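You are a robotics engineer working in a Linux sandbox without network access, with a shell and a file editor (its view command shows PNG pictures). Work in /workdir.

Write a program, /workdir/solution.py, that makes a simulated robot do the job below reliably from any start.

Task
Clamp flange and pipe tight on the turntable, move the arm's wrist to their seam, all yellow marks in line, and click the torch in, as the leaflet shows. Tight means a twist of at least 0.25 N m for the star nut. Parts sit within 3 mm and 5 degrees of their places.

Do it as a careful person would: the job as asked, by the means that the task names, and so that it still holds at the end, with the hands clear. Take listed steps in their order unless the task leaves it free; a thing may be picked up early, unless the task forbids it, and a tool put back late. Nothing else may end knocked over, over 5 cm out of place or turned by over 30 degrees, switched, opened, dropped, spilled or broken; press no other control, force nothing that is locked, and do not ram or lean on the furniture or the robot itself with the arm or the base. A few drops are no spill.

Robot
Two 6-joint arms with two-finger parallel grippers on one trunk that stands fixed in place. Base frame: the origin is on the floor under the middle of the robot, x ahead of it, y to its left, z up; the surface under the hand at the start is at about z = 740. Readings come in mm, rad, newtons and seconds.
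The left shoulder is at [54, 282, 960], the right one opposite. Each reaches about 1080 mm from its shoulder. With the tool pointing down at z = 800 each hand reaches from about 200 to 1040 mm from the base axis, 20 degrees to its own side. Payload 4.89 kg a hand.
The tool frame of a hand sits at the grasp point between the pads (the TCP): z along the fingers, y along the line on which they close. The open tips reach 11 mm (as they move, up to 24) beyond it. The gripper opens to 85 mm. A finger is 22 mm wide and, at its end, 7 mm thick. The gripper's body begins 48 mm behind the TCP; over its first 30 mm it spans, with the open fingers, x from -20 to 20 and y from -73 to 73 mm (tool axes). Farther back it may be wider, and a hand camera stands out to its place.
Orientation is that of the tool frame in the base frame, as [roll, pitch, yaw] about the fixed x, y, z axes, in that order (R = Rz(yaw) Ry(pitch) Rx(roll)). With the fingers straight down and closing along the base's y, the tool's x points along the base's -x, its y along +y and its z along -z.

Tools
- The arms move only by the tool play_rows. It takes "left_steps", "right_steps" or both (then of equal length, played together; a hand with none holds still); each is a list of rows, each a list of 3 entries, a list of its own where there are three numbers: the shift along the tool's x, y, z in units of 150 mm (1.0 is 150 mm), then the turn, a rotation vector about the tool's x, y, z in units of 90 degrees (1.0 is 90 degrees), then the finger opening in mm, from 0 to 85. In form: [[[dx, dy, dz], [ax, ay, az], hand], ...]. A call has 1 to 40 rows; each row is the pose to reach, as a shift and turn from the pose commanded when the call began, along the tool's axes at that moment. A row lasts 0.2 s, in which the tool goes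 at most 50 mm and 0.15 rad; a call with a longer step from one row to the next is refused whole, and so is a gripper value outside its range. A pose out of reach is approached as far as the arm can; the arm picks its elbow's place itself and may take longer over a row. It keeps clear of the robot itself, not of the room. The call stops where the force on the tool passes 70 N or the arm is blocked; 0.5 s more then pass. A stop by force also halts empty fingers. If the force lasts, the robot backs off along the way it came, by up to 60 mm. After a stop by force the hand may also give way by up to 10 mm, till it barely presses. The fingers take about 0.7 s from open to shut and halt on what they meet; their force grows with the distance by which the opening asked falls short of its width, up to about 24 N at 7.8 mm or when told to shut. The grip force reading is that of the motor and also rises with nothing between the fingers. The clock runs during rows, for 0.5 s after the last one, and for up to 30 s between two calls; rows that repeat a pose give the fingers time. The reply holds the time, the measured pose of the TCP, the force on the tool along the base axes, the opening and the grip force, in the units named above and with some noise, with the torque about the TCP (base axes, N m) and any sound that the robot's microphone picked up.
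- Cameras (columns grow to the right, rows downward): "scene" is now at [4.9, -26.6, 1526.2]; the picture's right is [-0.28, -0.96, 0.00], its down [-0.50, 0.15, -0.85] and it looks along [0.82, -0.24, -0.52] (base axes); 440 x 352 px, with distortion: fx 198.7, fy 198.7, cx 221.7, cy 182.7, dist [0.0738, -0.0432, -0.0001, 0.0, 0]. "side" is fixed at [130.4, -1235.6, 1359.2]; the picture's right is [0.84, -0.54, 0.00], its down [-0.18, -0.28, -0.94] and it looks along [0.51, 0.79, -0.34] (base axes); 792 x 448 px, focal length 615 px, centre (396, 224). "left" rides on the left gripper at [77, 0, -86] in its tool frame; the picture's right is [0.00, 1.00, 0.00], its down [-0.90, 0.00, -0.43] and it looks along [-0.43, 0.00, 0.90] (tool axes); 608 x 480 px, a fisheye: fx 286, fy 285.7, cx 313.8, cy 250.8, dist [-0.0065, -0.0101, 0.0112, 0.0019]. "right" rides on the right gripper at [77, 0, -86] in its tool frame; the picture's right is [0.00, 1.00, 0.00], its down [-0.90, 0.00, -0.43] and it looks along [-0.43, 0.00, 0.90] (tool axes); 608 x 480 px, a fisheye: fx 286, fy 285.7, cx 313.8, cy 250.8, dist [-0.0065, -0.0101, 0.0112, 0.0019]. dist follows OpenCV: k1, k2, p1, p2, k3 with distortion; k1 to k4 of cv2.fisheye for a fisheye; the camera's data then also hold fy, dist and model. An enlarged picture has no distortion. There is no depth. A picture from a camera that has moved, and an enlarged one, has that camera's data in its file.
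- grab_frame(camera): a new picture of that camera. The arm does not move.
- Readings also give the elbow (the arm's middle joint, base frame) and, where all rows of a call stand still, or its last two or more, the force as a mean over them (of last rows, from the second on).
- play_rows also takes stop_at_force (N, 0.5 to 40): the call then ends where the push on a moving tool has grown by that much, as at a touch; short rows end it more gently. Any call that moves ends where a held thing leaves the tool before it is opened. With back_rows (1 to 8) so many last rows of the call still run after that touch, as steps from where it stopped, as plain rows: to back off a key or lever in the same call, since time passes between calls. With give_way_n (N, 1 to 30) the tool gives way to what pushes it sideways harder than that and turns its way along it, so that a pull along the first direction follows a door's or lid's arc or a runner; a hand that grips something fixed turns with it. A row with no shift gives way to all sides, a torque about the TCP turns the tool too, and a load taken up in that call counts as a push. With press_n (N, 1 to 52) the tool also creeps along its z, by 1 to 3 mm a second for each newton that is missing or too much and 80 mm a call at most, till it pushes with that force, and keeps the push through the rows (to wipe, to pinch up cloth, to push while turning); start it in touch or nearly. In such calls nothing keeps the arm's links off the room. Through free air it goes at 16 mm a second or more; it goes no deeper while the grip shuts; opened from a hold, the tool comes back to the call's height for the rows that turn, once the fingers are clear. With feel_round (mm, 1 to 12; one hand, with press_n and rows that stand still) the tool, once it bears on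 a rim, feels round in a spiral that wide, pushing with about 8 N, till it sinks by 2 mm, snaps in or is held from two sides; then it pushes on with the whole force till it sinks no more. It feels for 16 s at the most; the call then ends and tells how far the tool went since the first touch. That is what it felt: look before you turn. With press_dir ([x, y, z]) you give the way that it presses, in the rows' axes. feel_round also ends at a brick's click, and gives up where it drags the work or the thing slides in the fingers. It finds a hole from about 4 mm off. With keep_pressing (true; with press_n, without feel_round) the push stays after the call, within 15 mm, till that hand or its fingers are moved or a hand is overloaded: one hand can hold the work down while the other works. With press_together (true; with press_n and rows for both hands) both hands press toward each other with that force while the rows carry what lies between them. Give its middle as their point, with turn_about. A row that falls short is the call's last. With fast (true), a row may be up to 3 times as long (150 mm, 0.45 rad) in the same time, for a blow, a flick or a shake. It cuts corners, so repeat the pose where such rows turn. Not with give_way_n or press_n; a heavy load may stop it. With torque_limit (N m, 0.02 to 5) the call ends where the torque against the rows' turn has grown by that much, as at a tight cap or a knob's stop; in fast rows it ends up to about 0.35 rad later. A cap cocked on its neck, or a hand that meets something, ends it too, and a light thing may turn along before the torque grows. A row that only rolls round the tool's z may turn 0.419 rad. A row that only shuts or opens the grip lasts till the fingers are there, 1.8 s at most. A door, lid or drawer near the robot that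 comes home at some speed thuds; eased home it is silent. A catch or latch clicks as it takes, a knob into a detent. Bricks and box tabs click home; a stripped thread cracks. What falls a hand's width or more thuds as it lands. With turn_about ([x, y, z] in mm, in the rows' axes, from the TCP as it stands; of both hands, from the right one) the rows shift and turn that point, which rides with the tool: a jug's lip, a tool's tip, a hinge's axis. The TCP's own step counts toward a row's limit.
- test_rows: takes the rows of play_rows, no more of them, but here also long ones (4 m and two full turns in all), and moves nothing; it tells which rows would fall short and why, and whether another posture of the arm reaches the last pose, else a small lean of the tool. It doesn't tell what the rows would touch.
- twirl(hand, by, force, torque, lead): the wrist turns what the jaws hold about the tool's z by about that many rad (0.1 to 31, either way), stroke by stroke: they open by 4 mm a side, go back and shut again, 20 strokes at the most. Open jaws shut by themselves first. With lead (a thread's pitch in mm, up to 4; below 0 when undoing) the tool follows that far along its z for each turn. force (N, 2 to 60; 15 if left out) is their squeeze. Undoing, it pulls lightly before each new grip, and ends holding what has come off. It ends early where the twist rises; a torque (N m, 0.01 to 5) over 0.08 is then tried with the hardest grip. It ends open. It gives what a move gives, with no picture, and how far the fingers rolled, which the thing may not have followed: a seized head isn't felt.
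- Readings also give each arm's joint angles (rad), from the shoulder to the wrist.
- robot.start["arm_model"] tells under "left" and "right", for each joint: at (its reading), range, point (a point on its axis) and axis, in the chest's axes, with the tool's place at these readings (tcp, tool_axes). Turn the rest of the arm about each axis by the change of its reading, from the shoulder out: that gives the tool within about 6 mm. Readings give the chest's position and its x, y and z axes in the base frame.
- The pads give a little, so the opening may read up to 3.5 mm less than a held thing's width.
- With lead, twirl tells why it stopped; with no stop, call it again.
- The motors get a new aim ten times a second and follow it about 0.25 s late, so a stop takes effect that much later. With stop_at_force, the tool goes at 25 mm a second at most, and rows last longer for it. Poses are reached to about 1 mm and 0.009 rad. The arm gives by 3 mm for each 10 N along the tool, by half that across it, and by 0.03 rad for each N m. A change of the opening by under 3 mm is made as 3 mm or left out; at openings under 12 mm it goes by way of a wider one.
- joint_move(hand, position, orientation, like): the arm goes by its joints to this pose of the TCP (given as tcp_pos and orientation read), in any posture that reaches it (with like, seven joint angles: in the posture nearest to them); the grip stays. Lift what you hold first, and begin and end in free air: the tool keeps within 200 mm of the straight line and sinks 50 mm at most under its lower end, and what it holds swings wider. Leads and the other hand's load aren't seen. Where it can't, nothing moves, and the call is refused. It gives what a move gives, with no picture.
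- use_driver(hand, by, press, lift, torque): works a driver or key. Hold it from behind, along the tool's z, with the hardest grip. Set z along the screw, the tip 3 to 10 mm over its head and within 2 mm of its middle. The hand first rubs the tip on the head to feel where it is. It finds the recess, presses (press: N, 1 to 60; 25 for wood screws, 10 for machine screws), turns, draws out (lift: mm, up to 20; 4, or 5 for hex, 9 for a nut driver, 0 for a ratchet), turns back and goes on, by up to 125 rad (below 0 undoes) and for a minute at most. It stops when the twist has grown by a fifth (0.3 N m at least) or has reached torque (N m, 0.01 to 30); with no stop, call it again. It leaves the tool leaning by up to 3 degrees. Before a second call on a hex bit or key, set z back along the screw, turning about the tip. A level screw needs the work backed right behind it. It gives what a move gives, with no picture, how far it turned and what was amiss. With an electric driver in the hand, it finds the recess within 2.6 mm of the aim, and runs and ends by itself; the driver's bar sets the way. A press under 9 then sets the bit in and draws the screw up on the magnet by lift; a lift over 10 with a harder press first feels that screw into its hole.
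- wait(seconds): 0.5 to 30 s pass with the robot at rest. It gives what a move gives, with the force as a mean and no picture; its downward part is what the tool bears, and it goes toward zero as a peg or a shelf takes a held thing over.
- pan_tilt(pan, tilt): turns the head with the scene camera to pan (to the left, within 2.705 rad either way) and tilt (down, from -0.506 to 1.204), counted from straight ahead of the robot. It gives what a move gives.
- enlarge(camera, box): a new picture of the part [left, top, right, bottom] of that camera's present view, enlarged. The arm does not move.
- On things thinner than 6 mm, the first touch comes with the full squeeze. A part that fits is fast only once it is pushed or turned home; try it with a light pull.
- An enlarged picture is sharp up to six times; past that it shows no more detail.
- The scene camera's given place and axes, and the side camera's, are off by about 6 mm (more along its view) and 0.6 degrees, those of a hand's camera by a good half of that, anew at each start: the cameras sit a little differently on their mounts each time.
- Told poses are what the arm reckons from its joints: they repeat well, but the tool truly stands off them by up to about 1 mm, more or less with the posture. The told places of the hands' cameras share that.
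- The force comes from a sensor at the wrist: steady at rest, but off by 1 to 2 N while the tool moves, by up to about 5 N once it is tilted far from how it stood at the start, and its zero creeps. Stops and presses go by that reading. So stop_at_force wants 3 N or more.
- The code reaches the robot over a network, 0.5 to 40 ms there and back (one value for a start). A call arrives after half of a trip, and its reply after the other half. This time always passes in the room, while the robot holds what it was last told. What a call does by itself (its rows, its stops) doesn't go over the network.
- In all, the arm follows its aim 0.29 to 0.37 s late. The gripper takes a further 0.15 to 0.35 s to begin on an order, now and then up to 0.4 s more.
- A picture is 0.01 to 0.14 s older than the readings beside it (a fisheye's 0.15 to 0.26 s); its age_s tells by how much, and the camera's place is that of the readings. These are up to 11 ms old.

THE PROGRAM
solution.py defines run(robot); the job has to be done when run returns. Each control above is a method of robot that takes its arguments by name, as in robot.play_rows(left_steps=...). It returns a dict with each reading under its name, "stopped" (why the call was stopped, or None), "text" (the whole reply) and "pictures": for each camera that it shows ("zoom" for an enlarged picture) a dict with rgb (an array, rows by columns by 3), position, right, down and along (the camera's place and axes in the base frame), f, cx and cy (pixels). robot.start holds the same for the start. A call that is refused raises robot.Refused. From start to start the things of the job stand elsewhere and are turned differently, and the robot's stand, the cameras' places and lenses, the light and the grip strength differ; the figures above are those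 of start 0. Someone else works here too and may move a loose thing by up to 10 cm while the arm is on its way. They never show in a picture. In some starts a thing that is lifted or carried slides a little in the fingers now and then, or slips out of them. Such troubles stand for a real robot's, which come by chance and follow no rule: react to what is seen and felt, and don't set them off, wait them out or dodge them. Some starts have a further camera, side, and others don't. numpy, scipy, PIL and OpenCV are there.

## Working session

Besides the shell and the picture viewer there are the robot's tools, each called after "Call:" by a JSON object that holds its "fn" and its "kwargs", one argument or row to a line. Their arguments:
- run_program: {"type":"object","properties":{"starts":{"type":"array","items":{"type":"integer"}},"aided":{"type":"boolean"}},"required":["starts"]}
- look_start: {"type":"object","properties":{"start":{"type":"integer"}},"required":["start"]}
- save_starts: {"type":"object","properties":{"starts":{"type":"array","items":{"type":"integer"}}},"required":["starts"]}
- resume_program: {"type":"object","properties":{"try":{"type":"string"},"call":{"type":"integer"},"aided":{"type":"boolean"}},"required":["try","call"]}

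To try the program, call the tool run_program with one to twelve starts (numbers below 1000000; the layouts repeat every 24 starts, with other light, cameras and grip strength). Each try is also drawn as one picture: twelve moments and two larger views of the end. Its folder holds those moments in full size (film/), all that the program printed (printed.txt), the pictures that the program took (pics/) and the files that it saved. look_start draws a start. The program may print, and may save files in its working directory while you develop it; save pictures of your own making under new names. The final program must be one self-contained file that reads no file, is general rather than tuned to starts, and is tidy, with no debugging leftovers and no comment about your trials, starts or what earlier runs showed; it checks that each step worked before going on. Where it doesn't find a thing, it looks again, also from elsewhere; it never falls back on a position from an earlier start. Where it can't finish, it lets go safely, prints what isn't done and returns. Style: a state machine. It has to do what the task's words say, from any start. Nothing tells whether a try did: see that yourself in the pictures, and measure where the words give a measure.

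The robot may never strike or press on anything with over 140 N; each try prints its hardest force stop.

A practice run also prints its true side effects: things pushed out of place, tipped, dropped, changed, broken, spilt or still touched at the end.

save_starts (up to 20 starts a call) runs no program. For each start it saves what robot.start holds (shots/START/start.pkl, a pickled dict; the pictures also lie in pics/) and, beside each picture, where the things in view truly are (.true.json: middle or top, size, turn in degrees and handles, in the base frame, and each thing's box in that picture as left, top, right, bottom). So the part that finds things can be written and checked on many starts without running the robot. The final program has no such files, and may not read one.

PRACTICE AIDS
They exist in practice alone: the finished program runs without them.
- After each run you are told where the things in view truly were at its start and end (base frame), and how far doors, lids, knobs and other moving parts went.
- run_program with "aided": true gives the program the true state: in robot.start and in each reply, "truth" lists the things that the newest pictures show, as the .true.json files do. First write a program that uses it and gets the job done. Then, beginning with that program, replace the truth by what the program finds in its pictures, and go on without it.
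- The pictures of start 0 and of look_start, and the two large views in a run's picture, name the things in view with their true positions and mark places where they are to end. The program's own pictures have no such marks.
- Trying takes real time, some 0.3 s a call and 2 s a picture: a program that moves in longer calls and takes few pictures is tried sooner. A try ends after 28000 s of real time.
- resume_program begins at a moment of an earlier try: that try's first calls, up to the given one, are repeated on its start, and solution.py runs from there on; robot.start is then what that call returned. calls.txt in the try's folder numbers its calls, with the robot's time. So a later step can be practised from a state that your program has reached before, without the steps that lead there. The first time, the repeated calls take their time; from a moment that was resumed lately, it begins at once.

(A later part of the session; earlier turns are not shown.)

```bash
cd /workdir && cat src/e_hand.py src/f_planning.py
```

```text
# ---------------------------------------------------------------------------- moving a hand

DOWN = np.diag([-1.0, 1, -1])
UPPER_ARM_LENGTH, FOREARM_LENGTH, LINK_RADIUS = 425.0, 392.2, 55.0
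WRIST_BACK, WRIST_AHEAD, WRIST_ASIDE = 242.0, 99.7, 133.5
MOST_STRETCH, MOST_ROLL = 814.0, 168.0


class Mishap(Exception):
    """A step has not gone as planned."""


@dataclass
class Load:
    thing: Thing
    pose: Pose              # in the tool's frame
    width: float


class Hand:
    """One arm: its readings, its kinematics, its camera and its plain moves."""

    def __init__(self, robot, side):
        self.robot, self.side = robot, side
        self.inward = 1 if side == "right" else -1
        self.shoulder = np.add(robot.start["chest position"], robot.start["arm_model"][side]["point"][0])
        self.lens = robot.start["pictures"][side]
        self.mount, self.white = np.zeros(6), np.ones(3)
        self.grip, self.load = 85, None
        self.read(robot.start)
        self.aim = self.pose

    def read(self, reply):
        readings = {key[len(self.side) + 1:]: value for key, value in reply.items() if key.startswith(self.side)}
        self.pose = Pose(readings["tcp_pos"], Rotation.from_euler("xyz", readings["orientation"]).as_matrix())
        self.force = np.array(readings.get("mean force", readings["wrist_force"]))
        self.torque = np.array(readings["wrist_torque"])
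        self.opening, self.reply, self.settled = readings["opening"], reply, False

    def heard(self, sound):
        return any("heard" in line and sound in line for line in self.reply["text"].splitlines())

    # kinematics

    def wrist(self, p, z):
        """The wrist's centre from the shoulder, the normal of the arm's plane and the fifth joint's axis."""
        centre = p - WRIST_BACK * z - self.shoulder
        azimuth = np.arctan2(centre[1], centre[0]) - np.arcsin(
            self.inward * min(WRIST_ASIDE / length(centre[:2]), 1))
        normal = np.array([-np.sin(azimuth), np.cos(azimuth), 0])
        return centre, normal, unit(cross(z, normal))

    def roll(self, pose):
        axis = self.wrist(pose.p, pose.z)[2]
        return np.degrees(np.arctan2(axis @ pose.y, -axis @ pose.x))

    def rolled(self, p, z, roll=0.0):
        """The tool's pose with the last joint at that angle; at 0 the camera is on the shoulder's side."""
        x = turn(z, roll) @ -self.wrist(p, z)[2]
        return Pose(p, np.array([x, cross(z, x), z]).T)

    def leaning(self, p, lean, roll=0.0):
        """A pose with the fingers down and leaning away from the shoulder by that angle."""
        away = unit((p - self.shoulder) * [1, 1, 0])
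        return self.rolled(p, turn(cross(away, Z), lean) @ -Z, roll)

    def links(self, pose):
        """Points along the forearm and the wrist, or None if the arm can't take that pose."""
        centre, normal, axis = self.wrist(pose.p, pose.z)
        bend = centre - WRIST_AHEAD * axis
        end = bend - self.inward * WRIST_ASIDE * normal
        stretch = length(end)
        if not 280 < stretch < MOST_STRETCH or abs(pose.z @ normal) > 0.88 or abs(self.roll(pose)) > MOST_ROLL:
            return None
        cosine = (UPPER_ARM_LENGTH ** 2 + stretch ** 2 - FOREARM_LENGTH ** 2) / (2 * UPPER_ARM_LENGTH * stretch)
        elbow = turn(normal, -np.degrees(np.arccos(cosine))) @ unit(end) * UPPER_ARM_LENGTH
        return self.shoulder + np.vstack([np.linspace(elbow, end, 12), np.linspace(end, bend, 4),
                                          np.linspace(bend, centre, 4)])

    def eased(self, pose, about):
        """The pose, leaned about that point by the few degrees that it takes to come within reach."""
        side = unit(cross(pose.p - self.shoulder, Z))
        poses = (pose.turned(lean * side, about) for lean in np.arange(0, 3.6, 0.5))
        return next((leaned for leaned in poses if self.links(leaned) is not None), pose)

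    def between(self, a, b, step, turn_step=7.0):
        """Poses from a to b on a straight line, with the last joint staying within its range."""
        rolls, tilt = (self.roll(a), self.roll(b)), swing(a.z, b.z)
        count = 1 + int(max(length(b.p - a.p) / step, angle_of(a.R.T @ b.R) / turn_step))
        while True:
            poses = [self.rolled(a.p + t * (b.p - a.p), spin(t * tilt) @ a.z, np.interp(t, (0, 1), rolls))
                     for t in np.linspace(0, 1, count + 1)]
            if all(angle_of(p.R.T @ q.R) < turn_step + 1 for p, q in zip(poses, poses[1:])) or count > 200:
                return poses[1:]
            count += 2

    # moves

    def move(self, *goals, step=40, rest=0, grip=None, **options):
        """Goes through the goals in rows of that length, and rests for some rows. True if it was stopped."""
        poses = []
        for a, b in zip((self.aim, *goals), goals):
            poses += poses[-1:] + self.between(a, b, step)
        self.grip = self.grip if grip is None else grip
        return self.follow(poses + [goals[-1]] * rest, **options)

    def follow(self, poses, **options):
        """Plays one row for each pose. True if it was stopped."""
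        while poses:
            near = list(itertools.takewhile(lambda p: angle_of(self.aim.R.T @ p.R) < 160, poses[:40]))
            poses = poses[len(near):]
            if self.play(near, **options):
                return True
        return False

    def play(self, poses, **options):
        steps = [self.aim.inverse() @ pose for pose in poses]
        rows = [[(s.p / 150).tolist(), (Rotation.from_matrix(s.R).as_rotvec(degrees=True) / 90).tolist(),
                 float(self.grip)] for s in steps]
        self.read(self.robot.play_rows(**{self.side + "_steps": rows}, **options))
        stopped = bool(self.reply["stopped"])
        astray = length(self.pose.p - poses[-1].p) > 2.5 and length(self.force) < 8
        self.aim = self.pose if stopped or astray or "press_n" in options else poses[-1]
        self.mind_load()
        return stopped

    def mind_load(self):
        if self.load and self.opening < self.load.width - 10:
            name, self.load = self.load.thing.name, None
            raise Mishap(f"the {name} slipped out")

    def travel(self, *goals, **options):
        """A move through free air."""
        if self.move(*goals, **options) or length(self.pose.p - goals[-1].p) > 6:
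            raise Mishap(f"the {self.side} hand didn't get through: {self.reply['stopped']}")

    def set_fingers(self, opening):
        self.load = None
        self.move(self.aim, grip=opening)

    def settle(self):
        """Lets the arm come to rest, as the pictures are older than the readings."""
        if not self.settled:
            self.read(self.robot.wait(seconds=0.5))
            self.settled = True
            self.mind_load()

    # pictures

    def look(self):
        self.settle()
        picture = self.robot.grab_frame(camera=self.side)["pictures"][self.side]
        return View(picture, self.pose, self.opening, self.mount, self.white)

    def look_at(self, point, radius):
        """An enlarged picture of what lies within that radius of the point."""
        self.settle()
        seen = (self.pose @ CAMERA).local(point)
        size = np.array(self.lens["rgb"].shape[1::-1])
        half = np.clip(self.lens["f"] * radius / length(seen), 51, 200)
        middle = np.clip(project(self.lens, seen[None])[0], half, size - half)
        box = [int(v) for v in (*(middle - half), *(middle + half))]
        picture = self.robot.enlarge(camera=self.side, box=box)["pictures"]["zoom"]
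        return View(picture, self.pose, self.opening, self.mount, self.white)


# ---------------------------------------------------------------------------- planning

HOVER = 60.0            # how far above a grasp the hand stops to look
PAD_DEPTH = 14.0        # how far the finger tips go past the middle of what they grip
ABOVE_STUD = 18.0
TORCH_OUT = 130.0       # how far out of its seat the torch is lined up


@dataclass
class Grasp:
    hand: Hand
    pose: Pose              # of the tool
    load: Load
    opening: int            # of the fingers on their way in and out


def gripping(frame, slant, along, width, depth=PAD_DEPTH):
    """The tool's pose for a grip across the frame's z axis, slanted against it about the frame's y."""
    R = frame.R @ turn(Y, -slant) @ DOWN
    return Pose(frame.at(along * Z) + (depth - tip_reach(width)) * R[:, 2], R)


def tilt_of(thing, pose):
    """The one of its rests in which the thing is."""
    return min(thing.rests, key=lambda tilt: abs(tilt - angle_between(pose.z, Z)))


def way_out(thing):
    """How far out of its seat the thing is clear of what it slides onto or into."""
    return TORCH_OUT if thing is TORCH else STUD_TOP + ABOVE_STUD - thing.seat


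class Planner:
    """Chooses grasps, places and routes that the arms reach and that keep clear of the scene."""

    def __init__(self, scene, right, left):
        self.scene, self.right, self.left = scene, right, left

    def obstacles(self, without=None):
        return self.scene.visible(without) + placed([BENCH_TOP, *BENCH_BACK], self.scene.rig.base)

    @staticmethod
    def room(hand, pose, opening, obstacles, load=None):
        """How far the arm stays from the obstacles at that pose; minus infinity if it can't take it."""
        links = hand.links(pose)
        if links is None:
            return -np.inf
        room = min(clearance(pose.at(hand_cloud(round(opening))), obstacles),
                   clearance(links, obstacles, LINK_RADIUS + 30) - LINK_RADIUS)
        return min(room, clearance((pose @ load.pose).at(load.thing.points), obstacles)) if load else room

    def room_from_above(self, hand, pose, opening, without):
        """The least room on the way straight up from the pose into the open, floors aside."""
        obstacles = [item for item in self.obstacles(without) if item[0] not in FLOORS]
        least = np.inf
        for rise in np.arange(0, 240, 30):
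            room = self.room(hand, pose.shifted(rise * Z), opening, obstacles)
            least = min(least, room)
            if room < 0 or room > 22 and rise >= HOVER:
                break
        return least

    def above_floors(self, pose, openings):
        """Whether the finger tips stay clear of the bench and what is flat on it, at all these openings."""
        tips = np.vstack([cloud(placed(fingers(round(opening))[1::3], pose)) for opening in openings])
        return clearance(tips, [item for item in self.obstacles() if item[0] in FLOORS], 3) > 1.7

    # routes

    def route(self, hand, goal, without=None):
        """The poses by which the hand gets to the goal."""
        start, obstacles = hand.aim, self.obstacles(without)

        def room(pose):
            return self.room(hand, pose, max(hand.opening, hand.grip), obstacles, hand.load)

        def raised(pose, height):
            pose = pose.shifted(max(BENCH + height - pose.p[2], 0) * Z)
            back = unit((hand.shoulder - pose.p) * [1, 1, 0])
            ways = (hand.rolled(pose.p + k * back, pose.z, np.clip(hand.roll(pose), 1 - MOST_ROLL, MOST_ROLL - 1))
                    for k in range(0, 300, 10))
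            return next((way for way in ways if hand.links(way) is not None), pose)

        def free(pose, margin):
            """Close to or straight above an end of the route, what room that end has will do."""
            for end, end_room in ends:
                if length(pose.p - end.p) < 45 or length((pose.p - end.p)[:2]) < 25:
                    margin = min(margin, end_room - 1, max(end_room / 2, 3))
            return room(pose) > margin

        ends, routes = [(start, room(start)), (goal, room(goal))], [[goal]]
        for height in (110, 170, 240, 300, 360, 420):
            up, down = raised(start, height), raised(goal, height)
            middle = hand.between(up, down, length(down.p - up.p) / 1.9 + 1, 360)[0]
            front = middle.shifted((self.scene.rig.base.p[0] - 320 - middle.p[0]) * X)
            routes += [[up, goal], [down, goal], [up, down, goal], [up, front, down, goal]]
        routes.sort(key=lambda way: sum(30 + length(b.p - a.p) for a, b in zip([start] + way, way)))
        for margin, way in itertools.product((22, 12), routes):
            if all(free(pose, margin) for a, b in zip([start] + way, way) for pose in hand.between(a, b, 15)):
                return way
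        raise Mishap(f"there is no free way for the {hand.side} hand")

    # grasps

    def grasps(self, hand, thing, pose, grips):
        """The grasps by which the hand can take the thing where it is, the easiest first.

        Each of the grips is a slant, a place along the thing's axis and the thing's width there.
        """
        bearings = [(bearing, 0) for bearing in range(0, 360, 15)]
        if tilt_of(thing, pose) % 180:
            level = unit(cross(Z, pose.z))
            pose = Pose(pose.p, np.array([cross(level, pose.z), level, pose.z]).T)
            bearings = [(side + lean, 6 * abs(lean)) for side in (0, 180) for lean in (0, 8, -8, 16, -16)]
        options = []
        for (rank, grip), (bearing, penalty) in itertools.product(enumerate(grips), bearings):
            frame = about_axis(pose, bearing)
            tool = gripping(frame, *grip)
            if tool.z[2] < -0.4 and hand.links(tool) is not None:
                cost = 25 * rank + penalty + 0.2 * abs(hand.roll(tool)) + 0.1 * angle_of(hand.aim.R.T @ tool.R)
                options.append((cost, frame, grip))
        options.sort(key=lambda option: option[0])
        for spare, margin, least_depth in ((22, 14, 8), (22, 7, 6), (14, 4, 3)):
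            for _, frame, (slant, along, width) in options:
                opening, most_depth = min(round(width + spare), 85), PAD_DEPTH
                if abs(slant) < 70 and thing is not TORCH:
                    rise = along - 2 - 11 * abs(np.sin(np.radians(slant)))
                    most_depth = min(PAD_DEPTH, rise / np.cos(np.radians(slant)))
                tools = (gripping(frame, slant, along, width, d) for d in np.arange(most_depth, least_depth - 0.1, -1))
                tool = next((tool for tool in tools if self.above_floors(tool, (width, opening))), None)
                if tool and self.room_from_above(hand, tool, opening, thing) > margin:
                    yield Grasp(hand, tool, Load(thing, tool.inverse() @ frame, width), opening)

    def final_grasp(self, thing, pose):
        """A grasp in which the right hand can fit the thing, or None."""
        if tilt_of(thing, pose) != thing.rests[0]:
            return None
        grasps = self.grasps(self.right, thing, pose, [(*grip, thing.width) for grip in thing.grips])
        return next((grasp for grasp in itertools.islice(grasps, 30) if self.delivery(grasp.load)), None)

    def transfer(self, thing):
        """A grasp, and a place to set the thing down at, that bring it closer to being fitted."""
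        pose = self.scene.loose[thing]
        now = tilt_of(thing, pose)
        for tilt in (tilt for tilt in thing.rests if tilt <= now):
            if now == 0:
                grips = [*thing.grips, *((slant, thing.grips[0][1]) for slant in (0, 25, 38))]
                grips = [(*grip, thing.width) for grip in grips]
            else:
                slants = sorted(range(0, 181, 15), key=lambda slant: max(abs(slant - now), abs(slant - tilt)))
                grips = [(sign * slant, *waist) for waist in thing.waists for slant in slants[:7] for sign in (1, -1)]
            for hand in (self.right, self.left):
                for grasp in itertools.islice(self.grasps(hand, thing, pose, grips), 6):
                    if place := self.placement(hand, grasp.load, tilt, pose.p):
                        return grasp, place
        raise Mishap(f"neither hand can take the {thing.name} where it is")

    def placement(self, hand, load, tilt, near):
        """The tool's pose at which the load rests at that tilt on a free spot of the bench, or None."""
        thing, base = load.thing, self.scene.rig.base
        obstacles = [item for item in self.obstacles(thing) if item[0] is not BENCH_TOP]
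        spots = [base.at([x, y, 0]) for x in range(-280, 0, 35) for y in range(-330, 560, 35)]
        spots = [spot for spot in spots if 500 < length((spot - self.right.shoulder)[:2]) < 880]
        spots.sort(key=lambda spot: length(spot - near))
        for margin, spot in itertools.product((42, 25), spots):
            if clearance(spot[None] + 10 * Z, obstacles, 200) < margin + thing.width / 2:
                continue
            options = []
            for yaw, bearing in itertools.product(range(0, 360, 30), range(0, 360, 8) if tilt % 180 else (0,)):
                pose = thing.resting(spot, tilt, yaw)
                pose = about_axis(pose.shifted((spot - pose.at(thing.middle)) * [1, 1, 0]), bearing)
                tool = pose @ load.pose.inverse()
                if tool.z[2] < -0.35 and abs(tool.y[2]) < 0.1 and hand.links(tool) is not None:
                    options.append((abs(hand.roll(tool)), pose, tool))
            opening = min(load.width + 18, 85)
            for _, pose, tool in sorted(options, key=lambda option: option[0]):
                if (self.rests_freely(thing, pose, obstacles, margin)
                        and self.above_floors(tool.shifted(2 * Z), (load.width, opening))
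                        and self.room_from_above(hand, tool, opening, thing) > 12
                        and (tilt != thing.rests[0] or self.final_grasp(thing, pose))):
                    return tool
        return None

    def rests_freely(self, thing, pose, obstacles, margin):
        points = pose.at(thing.points)
        inside = BENCH_TOP.low[:2] + 35 < self.scene.rig.base.local(points)[:, :2]
        return inside.all() and clearance(points, obstacles, margin) >= margin

    # fitting

    def withdrawn(self, seated, load, distance):
        """The tool's pose at which the load is that far out of its seat."""
        tool = seated.shifted(distance * self.scene.seat(load.thing).z)
        return self.right.eased(tool, (tool @ load.pose).p) if load.thing is NUT else tool

    def delivery(self, load):
        """The tool's pose at which the load is seated, and how far short of it the hand has to stop."""
        thing, hand = load.thing, self.right
        seat, out = self.scene.seat(thing), way_out(thing)
        near = [TURNTABLE, SOCKET] + [shape for part in self.scene.fitted for shape in part.shapes]
        obstacles = [item for item in self.obstacles(thing) if item[0] not in near]
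        tools = [about_axis(seat, bearing) @ load.pose.inverse() for bearing in range(0, 360, 10)]
        if thing is TORCH:
            tools.sort(key=lambda tool: angle_between(tool.z, self.scene.rig.base.R @ [0.75, -0.3, -0.6]))
        else:
            tools.sort(key=lambda tool: abs(hand.roll(tool)))
        stud_top = self.scene.rig.stud.at(ring(5, STUD_TOP, 8)[0])
        for tool in tools[:20]:
            poses = [self.withdrawn(tool, load, k * out) for k in (1, 0, 0.3, 0.6)]
            if all(self.room(hand, pose, min(load.width + 16, 85), obstacles) > 8 for pose in poses):
                blocked = (rise for rise in np.arange(out, -0.5, -1) if clearance(
                    stud_top, placed(fingers(round(load.width)), tool.shifted(rise * seat.z))) < 2.5)
                short = next(blocked, -1) + 1
                if thing is TORCH or short < max(thing.guide - thing.seat - 8, 1):
                    return tool, short
        return None

    def knob_path(self, joint):
        """The tool's pose as a function of the joint's angle, for a grasp that suits the whole turn."""
        rig, hand = self.scene.rig, self.right
        angles = np.linspace(rig.angles[joint.index], joint.goal, 7)
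        rigs = [rig.bent(joint, angle) for angle in angles]
        others = rig.fixed() + self.scene.stack() + self.scene.clutter()
        options = []
        for slant, bearing in itertools.product(range(-120, 121, 10), range(0, 360, 15)):
            grip = gripping(Pose(R=turn(Z, bearing)), slant, joint.grip, joint.width)
            tools = [bent.knobs[joint.index] @ grip for bent in rigs[::3]]
            if all(tool.z[2] < -0.55 for tool in tools):
                cost = sum(angle_between(tool.z, -Z) + 0.1 * abs(hand.roll(tool)) for tool in tools)
                options.append((cost, grip))
        for _, grip in sorted(options, key=lambda option: option[0]):
            tools = [bent.knobs[joint.index] @ grip for bent in rigs]
            poses = list(zip(rigs, tools)) + [(rigs[k], tools[k].shifted(-HOVER * tools[k].z)) for k in (0, -1)]
            rolls = [hand.roll(tool) for tool in tools]
            if np.abs(np.diff(rolls)).max() < 90 and all(
                    self.room(hand, tool, joint.width + 22,
                              others + [item for item in self.scene.arm(bent) if item[0] is not joint.knob]) > 5
                    and hand.links(tool.shifted(6 * unit(tool.p - hand.shoulder))) is not None for bent, tool in poses):
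                return lambda angle: rig.bent(joint, angle).knobs[joint.index] @ grip
        raise Mishap(f"the {joint.name}'s knob is out of reach")

    def press_pose(self):
        """The tool's pose at which the shut fingers bear on the top of the torch's collar.

        That spot is right above the wrist's axis, so a push straight down turns no joint.
        """
        socket, hand = self.scene.rig.socket, self.right
        ahead = unit(-socket.z * [1, 1, 0])
        edge = socket.p + COLLAR_TOP @ np.array([ahead, Z])
        obstacles = [item for item in self.obstacles(TORCH) if item[0] is not SOCKET]
        for side in (-1, 1):
            R = np.array([side * ahead, side * cross(ahead, Z), -Z]).T
            tool = Pose(edge + 11 * ahead + tip_reach(0) * Z + 3.5 * R[:, 1], R)
            if all(self.room(hand, tool.shifted(rise * Z), 0, obstacles) > 6 for rise in (0, 30)):
                return tool
        raise Mishap("the torch's collar is out of reach")
```

```bash
cd /workdir && cat src/g_job.py
```

```text
# ---------------------------------------------------------------------------- the job

NUT_TORQUE = 0.4        # N m
THREAD_PITCH = 1.5
JOINT_SLACK = 1.5       # how far from its mark a joint may be seen to stand
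MOST_ATTEMPTS = 14      # at any one step


class Job:
    """The state machine. Each state is a method that returns the next one, or None at the end."""

    def __init__(self, robot):
        self.robot = robot
        self.right, self.left = Hand(robot, "right"), Hand(robot, "left")
        self.scene = self.planner = None
        self.step = None            # the thing or joint that is being worked on
        self.grasp = self.place = None
        self.attempts = collections.Counter()
        self.fastened = set()       # the nut once it is tight, the torch once it has clicked

    def run(self):
        state = self.survey
        while state:
            note("==", state.__name__, self.step and self.step.name, state)
            try:
                state = state()
            except (Mishap, self.robot.Refused) as mishap:
                note("!! mishap", mishap)
                self.attempts[self.step] += 1
                if state == self.finish:
                    break
                state = self.recover if self.scene and self.attempts[self.step] <= MOST_ATTEMPTS else self.finish
        if undone := self.undone():
            print("Not done:", ", ".join(step.name for step in undone))

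    def undone(self):
        """The leaflet's steps that are still to do, in their order."""
        steps = [*PARTS, WRIST, FOREARM, UPPER_ARM, TORCH]
        if not self.scene:
            return steps
        return [step for step in steps if not (abs(self.scene.rig.angles[step.index] - step.goal) < JOINT_SLACK
                                               if step in JOINTS else step in self.scene.fitted)]

    # helpers

    def park(self, hand):
        goal = hand.leaning(on_bench([500, -450 * hand.inward], 380), 0)
        if length(hand.aim.p - goal.p) > 20:
            hand.travel(*(self.planner.route(hand, goal) if self.planner else [goal]))

    def go(self, hand, goal, grip=None):
        """Takes the hand to the goal by a free route, with the other hand out of the way."""
        self.park(self.left if hand is self.right else self.right)
        hand.grip = hand.grip if grip is None else grip
        hand.travel(*self.planner.route(hand, goal), step=30 if hand.load else 45)

    def lookout(self, x, y, height=390, lean=20):
        """A pose from which a hand's camera overlooks the bench ahead of that point of the rig."""
        return Pose(on_bench(self.scene.rig.base.at([x, y, 0]), height), turn(Y, -lean) @ DOWN)

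    def overlook(self, hand, pose):
        self.go(hand, pose, grip=85)
        view = hand.look()
        if not hand.mount.any():
            hand.white = view.white = wood_colour(view)
            calibrate(hand, [view], self.scene.rig, rig_doubt=0.1)
            note("calibrated", hand.side, hand.mount.round(2).tolist())
        return view

    @staticmethod
    def shut_on(hand, width, name):
        hand.set_fingers(0)
        if abs(hand.opening - width) > 5:
            raise Mishap(f"the fingers didn't close on the {name}")

    def lift(self, hand):
        """Lifts the load off the bench, or draws it off the stud or out of the socket."""
        thing = hand.load.thing
        gap, axis = self.scene.gap(thing, hand.aim @ hand.load.pose), self.scene.seat(thing).z
        if gap < way_out(thing) - 2:
            hand.travel(self.planner.withdrawn(hand.aim, hand.load, way_out(thing) - gap), step=10, stop_at_force=20)
        elif hand.aim.p[2] < BENCH + HOVER + 20:
            hand.travel(hand.aim.shifted(HOVER * Z), step=20)

    def line_up(self, mate):
        """Holds the load on the axis of its seat. Gives the tool's seated pose and how far short to stop."""
        hand, load = self.right, self.right.load
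        seat, out = self.scene.seat(load.thing), way_out(load.thing)
        for _ in range(4):
            if not (delivery := self.planner.delivery(load)):
                raise Mishap(f"the {load.thing.name} can't be fitted in this grip")
            self.go(hand, self.planner.withdrawn(delivery[0], load, out))
            before = load.pose
            middle = (hand.pose @ before).at([0, 0, load.thing.points[:, 2].min() / 2 + 5])
            offset = self.scene.measure_load(hand.look_at(middle, load.thing.radius * 0.7 + 26), load, mate)
            if length(load.pose.p - before.p) < 4 and angle_between(load.pose.z, before.z) < 5:
                break
        held = hand.pose @ load.pose
        seated = hand.pose.turned(swing(held.z, seat.z), held.p).shifted(seat.p + offset - held.p)
        hand.travel(*(self.planner.withdrawn(seated, load, out + k) for k in (4, -6)), step=10)
        return seated, delivery[1]

    def look_at_arm(self):
        hand, rig = self.right, self.scene.rig
        middle = (rig.socket.p + rig.fore.at(200 * Z)) / 2
        if not self.scene.read_joints(hand.look_at(middle, 110)):
            for y in (0, 160, -120):
                if self.scene.read_joints(self.overlook(hand, self.lookout(-260, y, height=340, lean=25))):
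                    return
            raise Mishap("the teaching arm isn't to be seen")

    # states: finding things

    def survey(self):
        """Finds the rig, and from three more views of it its exact place and the camera's."""
        hand = self.right
        self.park(self.left)
        for y in (-420, -150, -620, 50):
            hand.travel(hand.leaning(on_bench([650, y], 400), 20), grip=85)
            view = hand.look()
            hand.white = view.white = wood_colour(view)
            if rig := find_rig(view):
                break
        else:
            return self.finish
        self.scene = Scene(rig)
        self.planner = Planner(self.scene, self.right, self.left)
        self.scene.search(hand, view, STAND)
        views, above = [view], hand.leaning(rig.stud.at(Z * 270), 20)
        for roll in (-60, 0, 60):
            self.go(hand, hand.rolled(rig.stud.at(110 * Z) - 170 * above.z, above.z, roll))
            views += [hand.look(), hand.look_at(rig.stud.at(100 * Z), 85)]
        rig = calibrate(hand, views[:1] + views[1::2], rig, rig_doubt=8)
        self.scene.rig = calibrate(hand, views, rig, rig_doubt=3)
        note("calibrated", hand.mount.round(2).tolist(), self.scene.rig.base.p.round(2).tolist(), self.scene.rig.base.x.round(4).tolist())
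        return self.take_stock

    def take_stock(self):
        """Finds the leaflet and the parts."""
        for hand, y in ((self.right, 240), (self.left, 480)):
            view = self.overlook(hand, self.lookout(-280, y))
            if not self.scene.leaflet:
                self.scene.find_leaflet(view)
            for part in PARTS:
                if part not in self.scene.loose:
                    self.scene.search(hand, view, part)
            if self.scene.leaflet and all(part in self.scene.loose for part in PARTS):
                break
        return self.next_step

    def next_step(self):
        if not (undone := self.undone()):
            return self.finish
        step = self.step = undone[0]
        self.attempts[step] += 1
        if self.attempts[step] > MOST_ATTEMPTS:
            return self.finish
        if step in JOINTS:
            return self.turn_joint
        if step not in self.scene.loose:
            return self.find
        gap = self.scene.gap(step, self.scene.loose[step])
        if step is NUT and gap < 15:
            return self.regrip_nut
        return self.click_in if step is TORCH and gap < 4 else self.approach

    def find(self):
        """Looks for the thing from one place after another, and at last at its seat."""
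        thing, right, left = self.step, self.right, self.left
        lookouts = [(right, -280, 240), (left, -280, 480), (right, -280, -120), (right, -170, 60), (right, -170, -260)]
        if thing is TORCH:
            lookouts = [lookouts[k] for k in (2, 4, 3, 0, 1)]
        for hand, x, y in lookouts:
            view = self.overlook(hand, self.lookout(x, y))
            if thing is TORCH and STAND in self.scene.loose:
                self.scene.inspect(hand, STAND, self.scene.loose[STAND])
            if self.scene.search(hand, view, thing, thorough=True):
                return self.approach
        self.attempts[thing] += 3
        return self.check_seat

    # states: taking things

    def approach(self):
        """Brings a hand over the thing and makes sure that it still lies there."""
        thing, looked = self.step, None
        for _ in range(5):
            self.grasp, self.place = self.planner.final_grasp(thing, self.scene.loose[thing]), None
            if not self.grasp:
                self.grasp, self.place = self.planner.transfer(thing)
            hand, hover = self.grasp.hand, self.grasp.pose.shifted(HOVER * Z)
            if looked is hand and length(hover.p - hand.aim.p) < 12 and angle_of(hover.R.T @ hand.aim.R) < 16:
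                hand.travel(hover, grip=self.grasp.opening)
                return self.pick
            if not hand.mount.any():
                self.overlook(hand, self.lookout(-280, 480))
            self.go(hand, hover, grip=self.grasp.opening)
            expected, looked = self.scene.loose.pop(thing), hand
            if self.scene.gap(thing, expected) < np.inf:
                found = self.scene.find_at_seat(hand.look_at(expected.at(thing.middle), thing.radius + 22), thing)
            else:
                found = self.scene.inspect(hand, thing, expected) or self.scene.search(hand, hand.look(), thing)
            if not found:
                break
        return self.next_step

    def pick(self):
        grasp, thing = self.grasp, self.step
        hand = grasp.hand
        self.scene.loose.pop(thing)
        hand.move(grasp.pose, step=10, stop_at_force=6)
        if length(hand.pose.p - grasp.pose.p) > 4:
            raise Mishap(f"the fingers met something on their way to the {thing.name}")
        grasp.load.pose = hand.pose.inverse() @ grasp.pose @ grasp.load.pose
        self.shut_on(hand, grasp.load.width, thing.name)
        hand.load = grasp.load
        self.lift(hand)
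        return self.set_down if self.place else self.insert if thing is TORCH else self.thread

    def set_down(self):
        """Sets the thing down where the right hand can take it anew."""
        hand = self.grasp.hand
        load = hand.load
        self.go(hand, self.place.shifted(HOVER * Z))
        hand.travel(self.place.shifted(22 * Z), step=20)
        hand.move(self.place.shifted(-4 * Z), step=4, stop_at_force=4)
        self.scene.loose[load.thing] = (self.place @ load.pose).shifted((hand.pose.p - self.place.p) * [1, 1, 0])
        hand.set_fingers(min(load.width + 18, 85))
        hand.travel(self.place.shifted(HOVER * Z), step=25)
        return self.next_step

    # states: the turntable

    def thread(self):
        """Slides the part down the stud onto its seat."""
        hand, part, load = self.right, self.step, self.right.load
        mate = placed([TURNTABLE], self.scene.rig.stud) + self.scene.stack()
        for attempt in range(4):
            seated, short = self.line_up(mate)
            rest = STUD_TOP - 4.5 - part.seat if part is NUT else short
            bottom = self.planner.withdrawn(seated, load, short or rest - 3)
            hand.move(bottom, step=5, stop_at_force=7)
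            if attempt and hand.pose.p[2] - seated.p[2] > rest + 3:
                hand.move(hand.aim, rest=2, press_n=10, feel_round=3, press_dir=(hand.aim.R.T @ -Z).tolist())
                hand.move(bottom.shifted((hand.aim.p - bottom.p) * [1, 1, 0]), step=5, stop_at_force=7)
            note("thread: above seat", round(hand.pose.p[2] - seated.p[2], 1), "short", short, "side", (hand.pose.p - seated.p)[:2])
            if hand.pose.p[2] - seated.p[2] < rest + 3:
                if part is NUT:
                    return self.tighten
                hand.set_fingers(min(part.width + 16, 85))
                hand.travel(seated.shifted(way_out(part) * Z), step=25)
                return self.check_seat
            self.lift(hand)
        raise Mishap(f"the {part.name} doesn't go onto the stud")

    def regrip_nut(self):
        """Brings the open fingers round the nut that sits on the stud."""
        hand, nut = self.right, self.scene.loose[NUT]
        tool = hand.rolled(gripping(nut, *NUT.grips[0], NUT.width).p, -Z)
        self.go(hand, hand.eased(tool.shifted(40 * Z), nut.p), grip=62)
        if hand.move(hand.eased(tool, nut.p), step=10, stop_at_force=6):
            raise Mishap("the fingers met something on their way to the star nut")
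        return self.tighten

    def tighten(self):
        hand = self.right
        hand.load = None
        for _ in range(4):
            hand.read(self.robot.twirl(hand=hand.side, by=25, force=20, torque=NUT_TORQUE, lead=THREAD_PITCH))
            note(hand.reply["text"])
            hand.aim, hand.grip = hand.pose, round(hand.opening)
            if hand.reply["stopped"]:
                self.fastened.add(NUT)
                break
        hand.travel(hand.eased(hand.aim.shifted(45 * Z), hand.aim.p), step=25)
        return self.check_seat

    def check_seat(self):
        """Sees whether the thing is home."""
        hand, thing = self.right, self.step
        seat = self.scene.seat(thing)
        lookout = hand.leaning(on_bench(seat.p, 265 if thing is TORCH else 215), 20)
        if length(hand.aim.p - lookout.p) > 70 or hand.opening < 40:
            self.go(hand, lookout, grip=85)
        if self.scene.find_at_seat(hand.look_at(seat.at(thing.middle), thing.radius + 30), thing):
            if self.scene.gap(thing, self.scene.loose[thing]) < 2.5 and (thing in self.fastened or thing in PARTS[:-1]):
                del self.scene.loose[thing]
                self.scene.fitted.append(thing)
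        if thing is TORCH:
            self.look_at_arm()
        return self.next_step

    # states: the teaching arm

    def turn_joint(self):
        """Turns the joint by its knob until it clicks in at its mark."""
        hand, joint = self.right, self.step
        tool, start = self.planner.knob_path(joint), self.scene.rig.angles[joint.index]
        way = np.sign(joint.goal - start)
        self.go(hand, tool(start).shifted(-HOVER * tool(start).z), grip=joint.width + 22)
        if hand.move(tool(start), step=10, stop_at_force=8):
            raise Mishap(f"the fingers met something on their way to the {joint.name}'s knob")
        self.shut_on(hand, joint.width, "knob")
        if len(angles := np.arange(start, joint.goal - 5 * way, 3 * way)) > 1:
            hand.follow([tool(angle) for angle in angles[1:]], stop_at_force=30)
        for beyond in np.arange(4) + joint.lag:
            hand.move(tool(joint.goal + way * beyond), step=3, rest=1, stop_at_force=30)
            if hand.heard("click"):
                break
        self.scene.rig = self.scene.rig.bent(joint, joint.goal)
        hand.move(tool(joint.goal), step=3)
        hand.set_fingers(joint.width + 22)
        hand.travel(tool(joint.goal).shifted(-HOVER * hand.aim.z), step=25)
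        self.look_at_arm()
        return self.next_step

    def insert(self):
        """Slides the torch into the socket as far as it goes freely."""
        hand, load, socket = self.right, self.right.load, self.scene.rig.socket
        for _ in range(3):
            seated, _ = self.line_up(placed([SOCKET], socket))
            hand.move(seated, step=5, stop_at_force=4)
            note("insert: gap", self.scene.gap(TORCH, hand.pose @ load.pose))
            if self.scene.gap(TORCH, hand.pose @ load.pose) < 5:
                hand.set_fingers(load.width + 16)
                self.scene.loose[TORCH] = self.scene.seat(TORCH)
                hand.travel(hand.aim.shifted(-HOVER * hand.aim.z), step=25)
                return self.check_seat
            self.lift(hand)
        raise Mishap("the torch doesn't go into the socket")

    def click_in(self):
        """Pushes on the torch's collar until it snaps home."""
        hand, tool = self.right, self.planner.press_pose()
        self.go(hand, tool.shifted(30 * Z), grip=0)
        hand.move(tool.shifted(-4 * Z), step=3, stop_at_force=4)
        for force in (16, 20, 24, 28, 32, 36):
            hand.move(hand.aim, rest=4, press_n=force)
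            note(hand.look_at(self.scene.rig.socket.p, 60))
            if hand.heard("snap"):
                self.fastened.add(TORCH)
                break
        hand.travel(tool.shifted(30 * Z), step=10)
        return self.check_seat

    # states: trouble, and the end

    def recover(self):
        """Frees the hands after a mishap."""
        for hand in (self.right, self.left):
            if load := hand.load:
                self.lift(hand)
                places = (self.planner.placement(hand, load, tilt, hand.aim.p) for tilt in load.thing.rests)
                self.place = next(filter(None, places), None)
                return self.set_down if self.place else self.finish
            if hand.aim.p[2] < BENCH + 300:
                hand.set_fingers(max(hand.grip, min(hand.opening + 20, 85)))
                hand.move(hand.aim.shifted(-40 * hand.aim.z), step=15, stop_at_force=15)
        if self.step in (*JOINTS, TORCH):
            self.look_at_arm()
        if self.step in (*PARTS, TORCH) and self.step not in self.scene.loose:
            if length(self.right.aim.p - self.scene.seat(self.step).p) < 220:
                return self.check_seat
        return self.next_step

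    def finish(self):
        """Lowers whatever is still held until it stands on something, and takes the hands clear."""
        for hand in (self.right, self.left):
            if load := hand.load:
                hand.move(hand.aim.shifted((BENCH - hand.aim.p[2]) * Z), step=5, stop_at_force=5)
                hand.set_fingers(min(load.width + 18, 85))
                hand.travel(hand.aim.shifted(HOVER * Z), step=25)
            self.park(hand)


def run(robot):
    Job(robot).run()
```

```bash
cd /workdir && cat dev/ed.py dev/build.py dev/wrap.py dev/fake.py dev/lib.py dev/t19.py; ls runs | tail -20; ls runs/014_start4 | head -50
```

```text
def sub(f,a,b):
    f='/workdir/src/'+[x for x in __import__('os').listdir('/workdir/src') if x.startswith(f+'_')][0]
    s=open(f).read(); assert s.count(a)==1,(f,s.count(a),a); open(f,'w').write(s.replace(a,b))
def swap(f,start,end,new):
    f='/workdir/src/'+[x for x in __import__('os').listdir('/workdir/src') if x.startswith(f+'_')][0]
    s=open(f).read(); assert s.count(start)==1,(f,s.count(start),start); a=s.index(start); b=s.index(end,a) if end else len(s); open(f,'w').write(s[:a]+new+s[b:])
# python dev/build.py [state-file] [extra.py]
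import sys,glob,base64,os
s=''.join(open(f).read() for f in sorted(glob.glob('/workdir/src/[a-z]_*.py')))+open('/workdir/dev/wrap.py').read()
for a in sys.argv[1:]:
    if a.endswith('.pkl'):
        n=os.path.basename(a)[1:-4].split('_',1); s+=f'\nRESUME=({int(n[0])},{n[1]!r},{base64.b64encode(open(a,"rb").read())!r})\n'
    else: s+='\n'+open(a).read()
open('/workdir/solution.py','w').write(s); compile(s,'s','exec')
# ---- development wrapper: logging, saving of pictures and of the job's state
import pickle, time, io, base64, traceback
np.set_printoptions(precision=1,suppress=True,linewidth=200)
COUNT=[0]; CALLS=[0]; RESUME=None; STOP=None
_LOG=open('log.txt','w',buffering=1); _print=print
def _shared():
    d={k:v for k,v in globals().items() if isinstance(v,(Thing,Joint,Lathe,Block))}
    for k,v in list(d.items()):
        if isinstance(v,Thing): d.update({f'{k}.{i}':s for i,s in enumerate(v.shapes)})
    return d
class _P(pickle.Pickler):
    def persistent_id(s,o):
        if isinstance(o,_Robot): return 'robot'
        if isinstance(o,type) and o.__name__ in ('Job','Hand','Scene','Planner','Pose','Rig','Load','Grasp'): return 'class.'+o.__name__
        if isinstance(o,np.ndarray) and o.ndim==3 and o.shape[0]>100: return 'rgb'
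        return s.ids.get(id(o))
def _dump(job):
    b=io.BytesIO(); p=_P(b); p.ids={id(v):k for k,v in _shared().items()}; p.dump(job); return b.getvalue()
def _load(data,robot):
    u=type('U',(pickle.Unpickler,),{'persistent_load':lambda s,k: robot if k=='robot' else np.zeros((480,608,3),np.uint8) if k=='rgb' else globals()[k[6:]] if k.startswith('class.') else _shared()[k]})(io.BytesIO(data))
    return u.load()
def note(*a):
    if a[0]=='==':
        job=a[3].__self__; a=(*a[:3],f'call {CALLS[0]}')
        if job.scene: open(f's{CALLS[0]:03d}_{a[1]}.pkl','wb').write(_dump(job))
        if STOP and STOP(job,a[1]): raise SystemExit
    _print(*a,file=_LOG)
def print(*a): _print(*a); note('>>',*a)
class _Robot:
    def __init__(s,r): s._r=r; s.start=r.start; s.Refused=r.Refused
    def __getattr__(s,k):
        def f(**kw):
            r=getattr(s._r,k)(**kw); CALLS[0]+=1; return r
        return f
def _log(h,tag):
    r=h.reply; extra=[l for l in r['text'].split('\n') if not l.startswith(('left','right_','right joints','right mean','chest','head','time_s','stops so far'))]
    note(f"{CALLS[0]:3d} {r['time_s']:6.1f} {h.side[0]}",h.pose.p-Z*740,'z',np.round(h.pose.z,2).tolist(),'q6 %.0f'%h.roll(h.pose),'F',h.force,'T',np.round(h.torque,2).tolist(),'op',h.opening,' '.join(extra)[:300])
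_read=Hand.read
def _r(self,reply):
    _read(self,reply); _log(self,'')
Hand.read=_r
def _saver(f):
    def g(self,*a,**k):
        v=f(self,*a,**k); COUNT[0]=CALLS[0]
        p=dict(v.lens,tool=(v.tool.p,v.tool.R),opening=self.opening,mount=self.mount,white=self.white,side=self.side)
        ok,buf=cv2.imencode('.png',p.pop('rgb')[...,::-1]); p['png']=buf.tobytes()
        pickle.dump(p,open(f'v{COUNT[0]:03d}.pkl','wb')); note(f'       view {COUNT[0]} {f.__name__} {self.side}')
        return v
    return g
Hand.look=_saver(Hand.look); Hand.look_at=_saver(Hand.look_at)
def run(robot):
    robot=_Robot(robot)
    try:
        if RESUME:
            CALLS[0]=RESUME[0]; job=_load(base64.b64decode(RESUME[2]),robot); job.survey=getattr(job,RESUME[1])
        else: job=Job(robot)
        job.run()
        _print('end: attempts',{k and k.name:v for k,v in job.attempts.items() if v>1})
    except SystemExit: _print('stopped')
    except Exception: note(traceback.format_exc()); raise
# a kinematic stand-in for the robot, with the finders replaced by the truth: exercises planner and states
exec(open('/workdir/dev/lib.py').read())
import time
class Fake:
    class Refused(Exception): pass
    def __init__(s,n):
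        s.start=pickle.load(open(f'/workdir/shots/{n}/start.pkl','rb')); s.r={k:v for k,v in s.start.items()}; s.t=0; s.text=''
    def pose(s,h): return Pose(s.r[h+'_tcp_pos'],Rotation.from_euler('xyz',s.r[h+'_orientation']).as_matrix())
    def play_rows(s,**k):
        h='left' if 'left_steps' in k else 'right'; rows=k[h+'_steps']; P=s.pose(h); last=Pose(); assert len(rows)<=40
        for d,a,g in rows:
            q=Pose(np.array(d)*150,spin(np.array(a)*90)); assert length(q.p-last.p)<=50 and angle_of(q.R.T@last.R)<8.59,(length(q.p-last.p),angle_of(q.R.T@last.R)); 
            s.t+=max(.2,length(q.p-last.p)/25 if 'stop_at_force' in k else 0); last=q; assert 0<=g<=85
            if getattr(J,h).links(P@q) is None: print('   unreachable row',h,(P@q).p,getattr(J,h).roll(P@q))
        P=P@last; s.t+=.5; s.r[h+'_tcp_pos']=P.p; s.r[h+'_orientation']=Rotation.from_matrix(P.R).as_euler('xyz'); s.r[h+'_opening']=g if g else (J.step.width if J.step in JOINTS else J.grasp.load.width)
        s.r['text']='heard: click, snap'; s.r['stopped']=None; return dict(s.r)
    def twirl(s,**k): return dict(s.r,stopped='tight')
def torch_pose(n,th):
    P=Pose(*pickle.load(open('/workdir/dev/torches.pkl','rb'))[n]); az={0:45,1:-135,3:-100,13:-90,16:60,17:20}.get(n)
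    if 'flip' in sys.argv: az=(np.degrees(np.arctan2(P.z[1],P.z[0])) if az is None else az)+180
    if az is None: return P
    c=np.array(th['teaching torch']['centre']); p=TORCH.resting(on_bench(c),90,az); return p.shifted((c-p.at(TORCH.middle))*[1,1,0])
def main(n):
    global J,find_rig,calibrate,wood_colour,note
    th=truth(n); R=Fake(n); J=Job(R); TR={NAMES[k]:true_pose(t) for k,t in th.items() if k in NAMES}; TR[TORCH]=torch_pose(n,th); rig=true_rig(th); TR[STAND]=rig.base@Pose([-50,-220,0]); log=[]
    class V: pass
    Hand.look=lambda *a:V(); Hand.look_at=lambda *a:V(); find_rig=lambda v:rig; wood_colour=lambda v:np.ones(3)
    def calibrate(h,*a,**k): h.mount=np.ones(6); return rig
    def see(sc,hand,thing,exp=None):
        if exp is not None and thing is not STAND and length(exp.p-TR[thing].p)>20: TR[thing]=exp
        sc.loose[thing]=TR[thing]; return True
    Scene.inspect=see; Scene.search=lambda sc,h,v,t,thorough=False:see(sc,h,t)
    L={0:(1041,-17,2.7,19),1:(1062,87,-7,26),2:(1043,-81,0,22),3:(1031,-44,15.7,26),4:(1024,64,16.6,26),5:(1082,54,-10,23),6:(1092,12,6,18),7:(1071,87,4,24),8:(1065,79,8,24),9:(1036,-51,6,20),10:(1077,12,0,25),11:(1006,28,3,24)}.get(n,(rig.base.p[0]+130,rig.base.p[1]+360,0,20))
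    Scene.find_leaflet=lambda sc,v:setattr(sc,'leaflet',Pose([L[0],L[1],740],turn(Z,L[2])@turn(Y,L[3]-90)))
    Scene.find_at_seat=lambda sc,v,t:sc.loose.__setitem__(t,sc.seat(t)) or True; Scene.read_joints=lambda *a:True; Scene.measure_load=lambda *a:np.zeros(3)
    def note(*a):
        if a[0]=='==':
            if a[1]=='pick': g=J.grasp; log.append(f"{a[2][:4]}:{g.hand.side[0]}{angle_between(g.pose.z,-Z):.0f}/{g.hand.roll(g.pose):.0f}/{g.opening}"+(f'@{g.load.pose.inverse().p[2]:.0f}' if J.step is TORCH else '')+(f"->{J.place.p[:2].round()}" if J.place else ''))
        elif not isinstance(a[0],str): pass
        elif a[0].startswith('!!'): log.append(str(a[1]))
        elif a[0].startswith('thread') and a[3]: log.append(f'short{a[3]:.0f}')
    if len(sys.argv)>2 and sys.argv[1]=='drop':
        rng=np.random.default_rng(n)
        for t in PARTS: TR[t]=t.resting(TR[t].p,t.rests[rng.integers(1,len(t.rests))],rng.uniform(0,360))
    t=time.time()
    try: J.run()
    except SystemExit: log.append('OK')
    print(n,f'sim {R.t:.0f} cpu {time.time()-t:.0f}',' '.join(log))
for n in sys.argv[1:]:
    if n.isdigit(): main(int(n))
import sys,glob,pickle,json,os
from PIL import Image
exec(''.join(open(f).read() for f in sorted(glob.glob('/workdir/src/[a-z]_*.py'))))
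note=print
np.set_printoptions(precision=2,suppress=True,linewidth=200)
M0=np.array([-1.77,-.41,.45,.12,.048,-.03])
def load(f,opening=85,mount=M0):
    p=pickle.load(open(f,'rb'))
    if 'png' in p: p['rgb']=cv2.imdecode(np.frombuffer(p['png'],np.uint8),1)[...,::-1]
    return View(p,Pose(*p['tool']),p.get('opening',opening),p.get('mount',mount),p.get('white',np.ones(3)))
def start_view(s,side):
    st=pickle.load(open(f'/workdir/shots/{s}/start.pkl','rb'))
    return View(st['pictures'][side],Pose(st[side+'_tcp_pos'],Rotation.from_euler('xyz',st[side+'_orientation']).as_matrix()),85,np.zeros(6),np.ones(3))
def truth(s):
    th={}
    for f in glob.glob(f'/workdir/shots/{s}/pics/*.true.json'):
        for t in json.load(open(f))['things']: th[t['name']]=t
    return th
def draw(v,body,blockers=(),s=1,text=None):
    im=cv2.resize(v.rgb.astype(np.uint8),None,fx=s,fy=s,interpolation=cv2.INTER_CUBIC)
    _,px,n=v.outline(body,blockers)
    if len(px):
        off,tr=v.snap(px,n,4)
        for u,o,t in zip((px+.5)*s-.5,off,tr): cv2.circle(im,(int(u[0]*8),int(u[1]*8)),8,(0,255,0) if abs(o)<1.3 and t>0 else (255,0,255),-1,cv2.LINE_AA,3)
    if text: cv2.putText(im,text,(4,14),0,.45,(255,255,0),1)
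    return im
def grid(ims,name,nc=3,s=1):
    ims=[cv2.resize(i,None,fx=s,fy=s,interpolation=cv2.INTER_AREA) for i in ims]
    w=max(i.shape[1] for i in ims);h=max(i.shape[0] for i in ims)
    M=np.zeros((h*((len(ims)+nc-1)//nc),w*nc,3),np.uint8)
    for k,i in enumerate(ims): M[(k//nc)*h:(k//nc)*h+i.shape[0],(k%nc)*w:(k%nc)*w+i.shape[1]]=i
    Image.fromarray(M).save(name)
def ortho(v,o,u,w,ur,vr,sc=5,step=10):
    o,u,w=map(lambda a:np.array(a,float),(o,u,w))
    U,V=np.meshgrid(np.arange(ur[0],ur[1],1/sc),np.arange(vr[1],vr[0],-1/sc)); P=o+U[...,None]*u+V[...,None]*w
    uv=v.pixels(P.reshape(-1,3)).reshape(*U.shape,2).astype(np.float32)
    im=cv2.remap(v.rgb.astype(np.uint8),uv[...,0],uv[...,1],cv2.INTER_CUBIC); ov=im.copy()
    A=np.arange(np.ceil(ur[0]/step)*step,ur[1],step); B=np.arange(np.ceil(vr[0]/step)*step,vr[1],step)
    for a in A: x=int(round((a-ur[0])*sc)); cv2.line(ov,(x,0),(x,im.shape[0]),(255,0,255),1)
    for a in B: y=int(round((vr[1]-a)*sc)); cv2.line(ov,(0,y),(im.shape[1],y),(255,0,255),1)
    im=cv2.addWeighted(im,.7,ov,.3,0)
    for a in A: cv2.putText(im,'%d'%a,(int(round((a-ur[0])*sc))+1,10),0,.33,(0,255,255),1)
    for a in B: cv2.putText(im,'%d'%a,(0,int(round((vr[1]-a)*sc))-2),0,.33,(0,255,255),1)
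    return im
def shape_fit(views,model,P,free,widths=(10,6,4,3,3),verbose=True):
    """slow generic fit where shapes may change: model(P,view)->body"""
    from scipy.optimize import least_squares
    P=dict(P)
    for w in widths:
        obs=[]
        for v in views:
            b=model(P,v); _,px,n=v.outline(b); off,tr=v.snap(px,n,w); obs.append((px+off[:,None]*n,n,tr,px))
        x0=np.array([P[k] for k in free],float); J=[];g=[];T=[]
        for v,(q,n,tr,px) in zip(views,obs):
            cols=[]
            for k in free:
                Q=dict(P); Q[k]+=.01; b=model(Q,v)
                pts=np.vstack([pose.at(s.edges(pose.local(v.camera.p))[0]) for s,pose in b]); u=v.pixels(pts)
                from scipy.spatial import cKDTree
                d,i=cKDTree(u).query(px); cols.append(np.where(d<.3,((u[i]-px)*n).sum(1)/.01,0))
            J.append(np.array(cols).T); g.append(((q-px)*n).sum(1)); T.append(tr)
        J,g,T=np.vstack(J),np.concatenate(g),np.concatenate(T); ch=np.zeros(len(free))
        for s in np.geomspace(w,max(w/6,.5),6):
            W=J.T*(T**2/(1+((g-J@ch)/s)**2)); ch=np.linalg.solve(W@J+np.eye(len(free))*.5,W@g)
        P.update(zip(free,x0+ch))
    if verbose: print({k:round(float(P[k]),2) for k in free},[round(v.support(model(P,v)),2) for v in views])
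    return P
NAMES={'copper mandrel':MANDREL,'steel flange':FLANGE,'pipe stub':PIPE,'brass clamp washer':WASHER,'star nut':NUT,'teaching torch':TORCH}
def true_pose(t):
    if t['name']=='teaching torch':
        R=turn(Z,t['yaw']+90)@turn(Y,90); return Pose(np.array(t['centre'])+R[:,2]*19.5,R)
    return Pose(on_bench(t['centre']),turn(Z,t['yaw']))
def true_rig(th): return Rig(Pose(on_bench(th['upper arm']['pivot'])),[90,45,0])
def state(f):
    """a pickled Job of a run"""
    w=open('/workdir/dev/wrap.py').read(); g=globals()
    if '_load' not in g: exec('import io\n'+w[w.index('def _shared'):w.index('def note')]+'\nclass _Robot: pass',g)
    return _load(open(f,'rb').read(),None)
def views_in(run,statename,what):
    """(job, view numbers) for each such state of a run"""
    import re; out=[]; cur=None
    for l in open(f'runs/{run}/log.txt'):
        if l.startswith('=='):
            cur=None
            if l.split()[1]==statename and what in l: cur=[]; out.append((f'runs/{run}/s{int(l.split()[-1]):03d}_{statename}.pkl',cur))
        elif 'view ' in l and cur is not None: cur.append(int(l.split()[1]))
    return out
src=open('/workdir/dev/fake.py').read().split("for n in sys.argv[1:]")[0]
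exec(src)
_r=Planner.route
def r(self,hand,goal,without=None):
    try: return _r(self,hand,goal,without)
    except Mishap:
        obstacles, opening = self.obstacles(without), round(max(hand.opening, hand.grip))
        print('no route',hand.aim.p,hand.aim.z,hand.roll(hand.aim),'->',goal.p,goal.z,hand.roll(goal),opening,hand.load)
        print('ends',self.room(hand,hand.aim,opening,obstacles,hand.load),self.room(hand,goal,opening,obstacles,hand.load))
        for h in (110,170,240,300,360,420):
            print(h,[round(self.room(hand,p.shifted(max(BENCH+h-p.p[2],0)*Z),opening,obstacles,hand.load),1) for p in (hand.aim,goal)])
        print([round(self.room(hand,goal.shifted(k*Z),opening,obstacles,hand.load),1) for k in range(0,300,20)])
        raise SystemExit
Planner.route=r
main(int(sys.argv[1]))
010_start0
011_start0
012_start0
013_start0
013_start1
013_start10
013_start11
013_start2
013_start3
013_start4
013_start5
013_start6
013_start7
013_start8
013_start9
014_start0
014_start2
014_start4
014_start8
015_start2
calls.txt
film
film.png
log.txt
pics
printed.txt
s013_take_stock.pkl
s020_approach.pkl
s020_next_step.pkl
s023_pick.pkl
s026_thread.pkl
s032_check_seat.pkl
s033_approach.pkl
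s033_next_step.pkl
s036_pick.pkl
s039_thread.pkl
s045_check_seat.pkl
s046_approach.pkl
s046_next_step.pkl
s049_pick.pkl
s052_thread.pkl
s097_check_seat.pkl
s098_approach.pkl
s098_next_step.pkl
s101_pick.pkl
s104_thread.pkl
s110_check_seat.pkl
s111_approach.pkl
s111_next_step.pkl
s114_pick.pkl
s117_thread.pkl
s121_tighten.pkl
s125_check_seat.pkl
s126_next_step.pkl
s126_turn_joint.pkl
s135_next_step.pkl
s135_turn_joint.pkl
s144_next_step.pkl
s144_turn_joint.pkl
s153_find.pkl
s153_next_step.pkl
s157_approach.pkl
s160_pick.pkl
s163_recover.pkl
s168_find.pkl
s168_next_step.pkl
s172_approach.pkl
s175_pick.pkl
s178_insert.pkl
s189_check_seat.pkl
```

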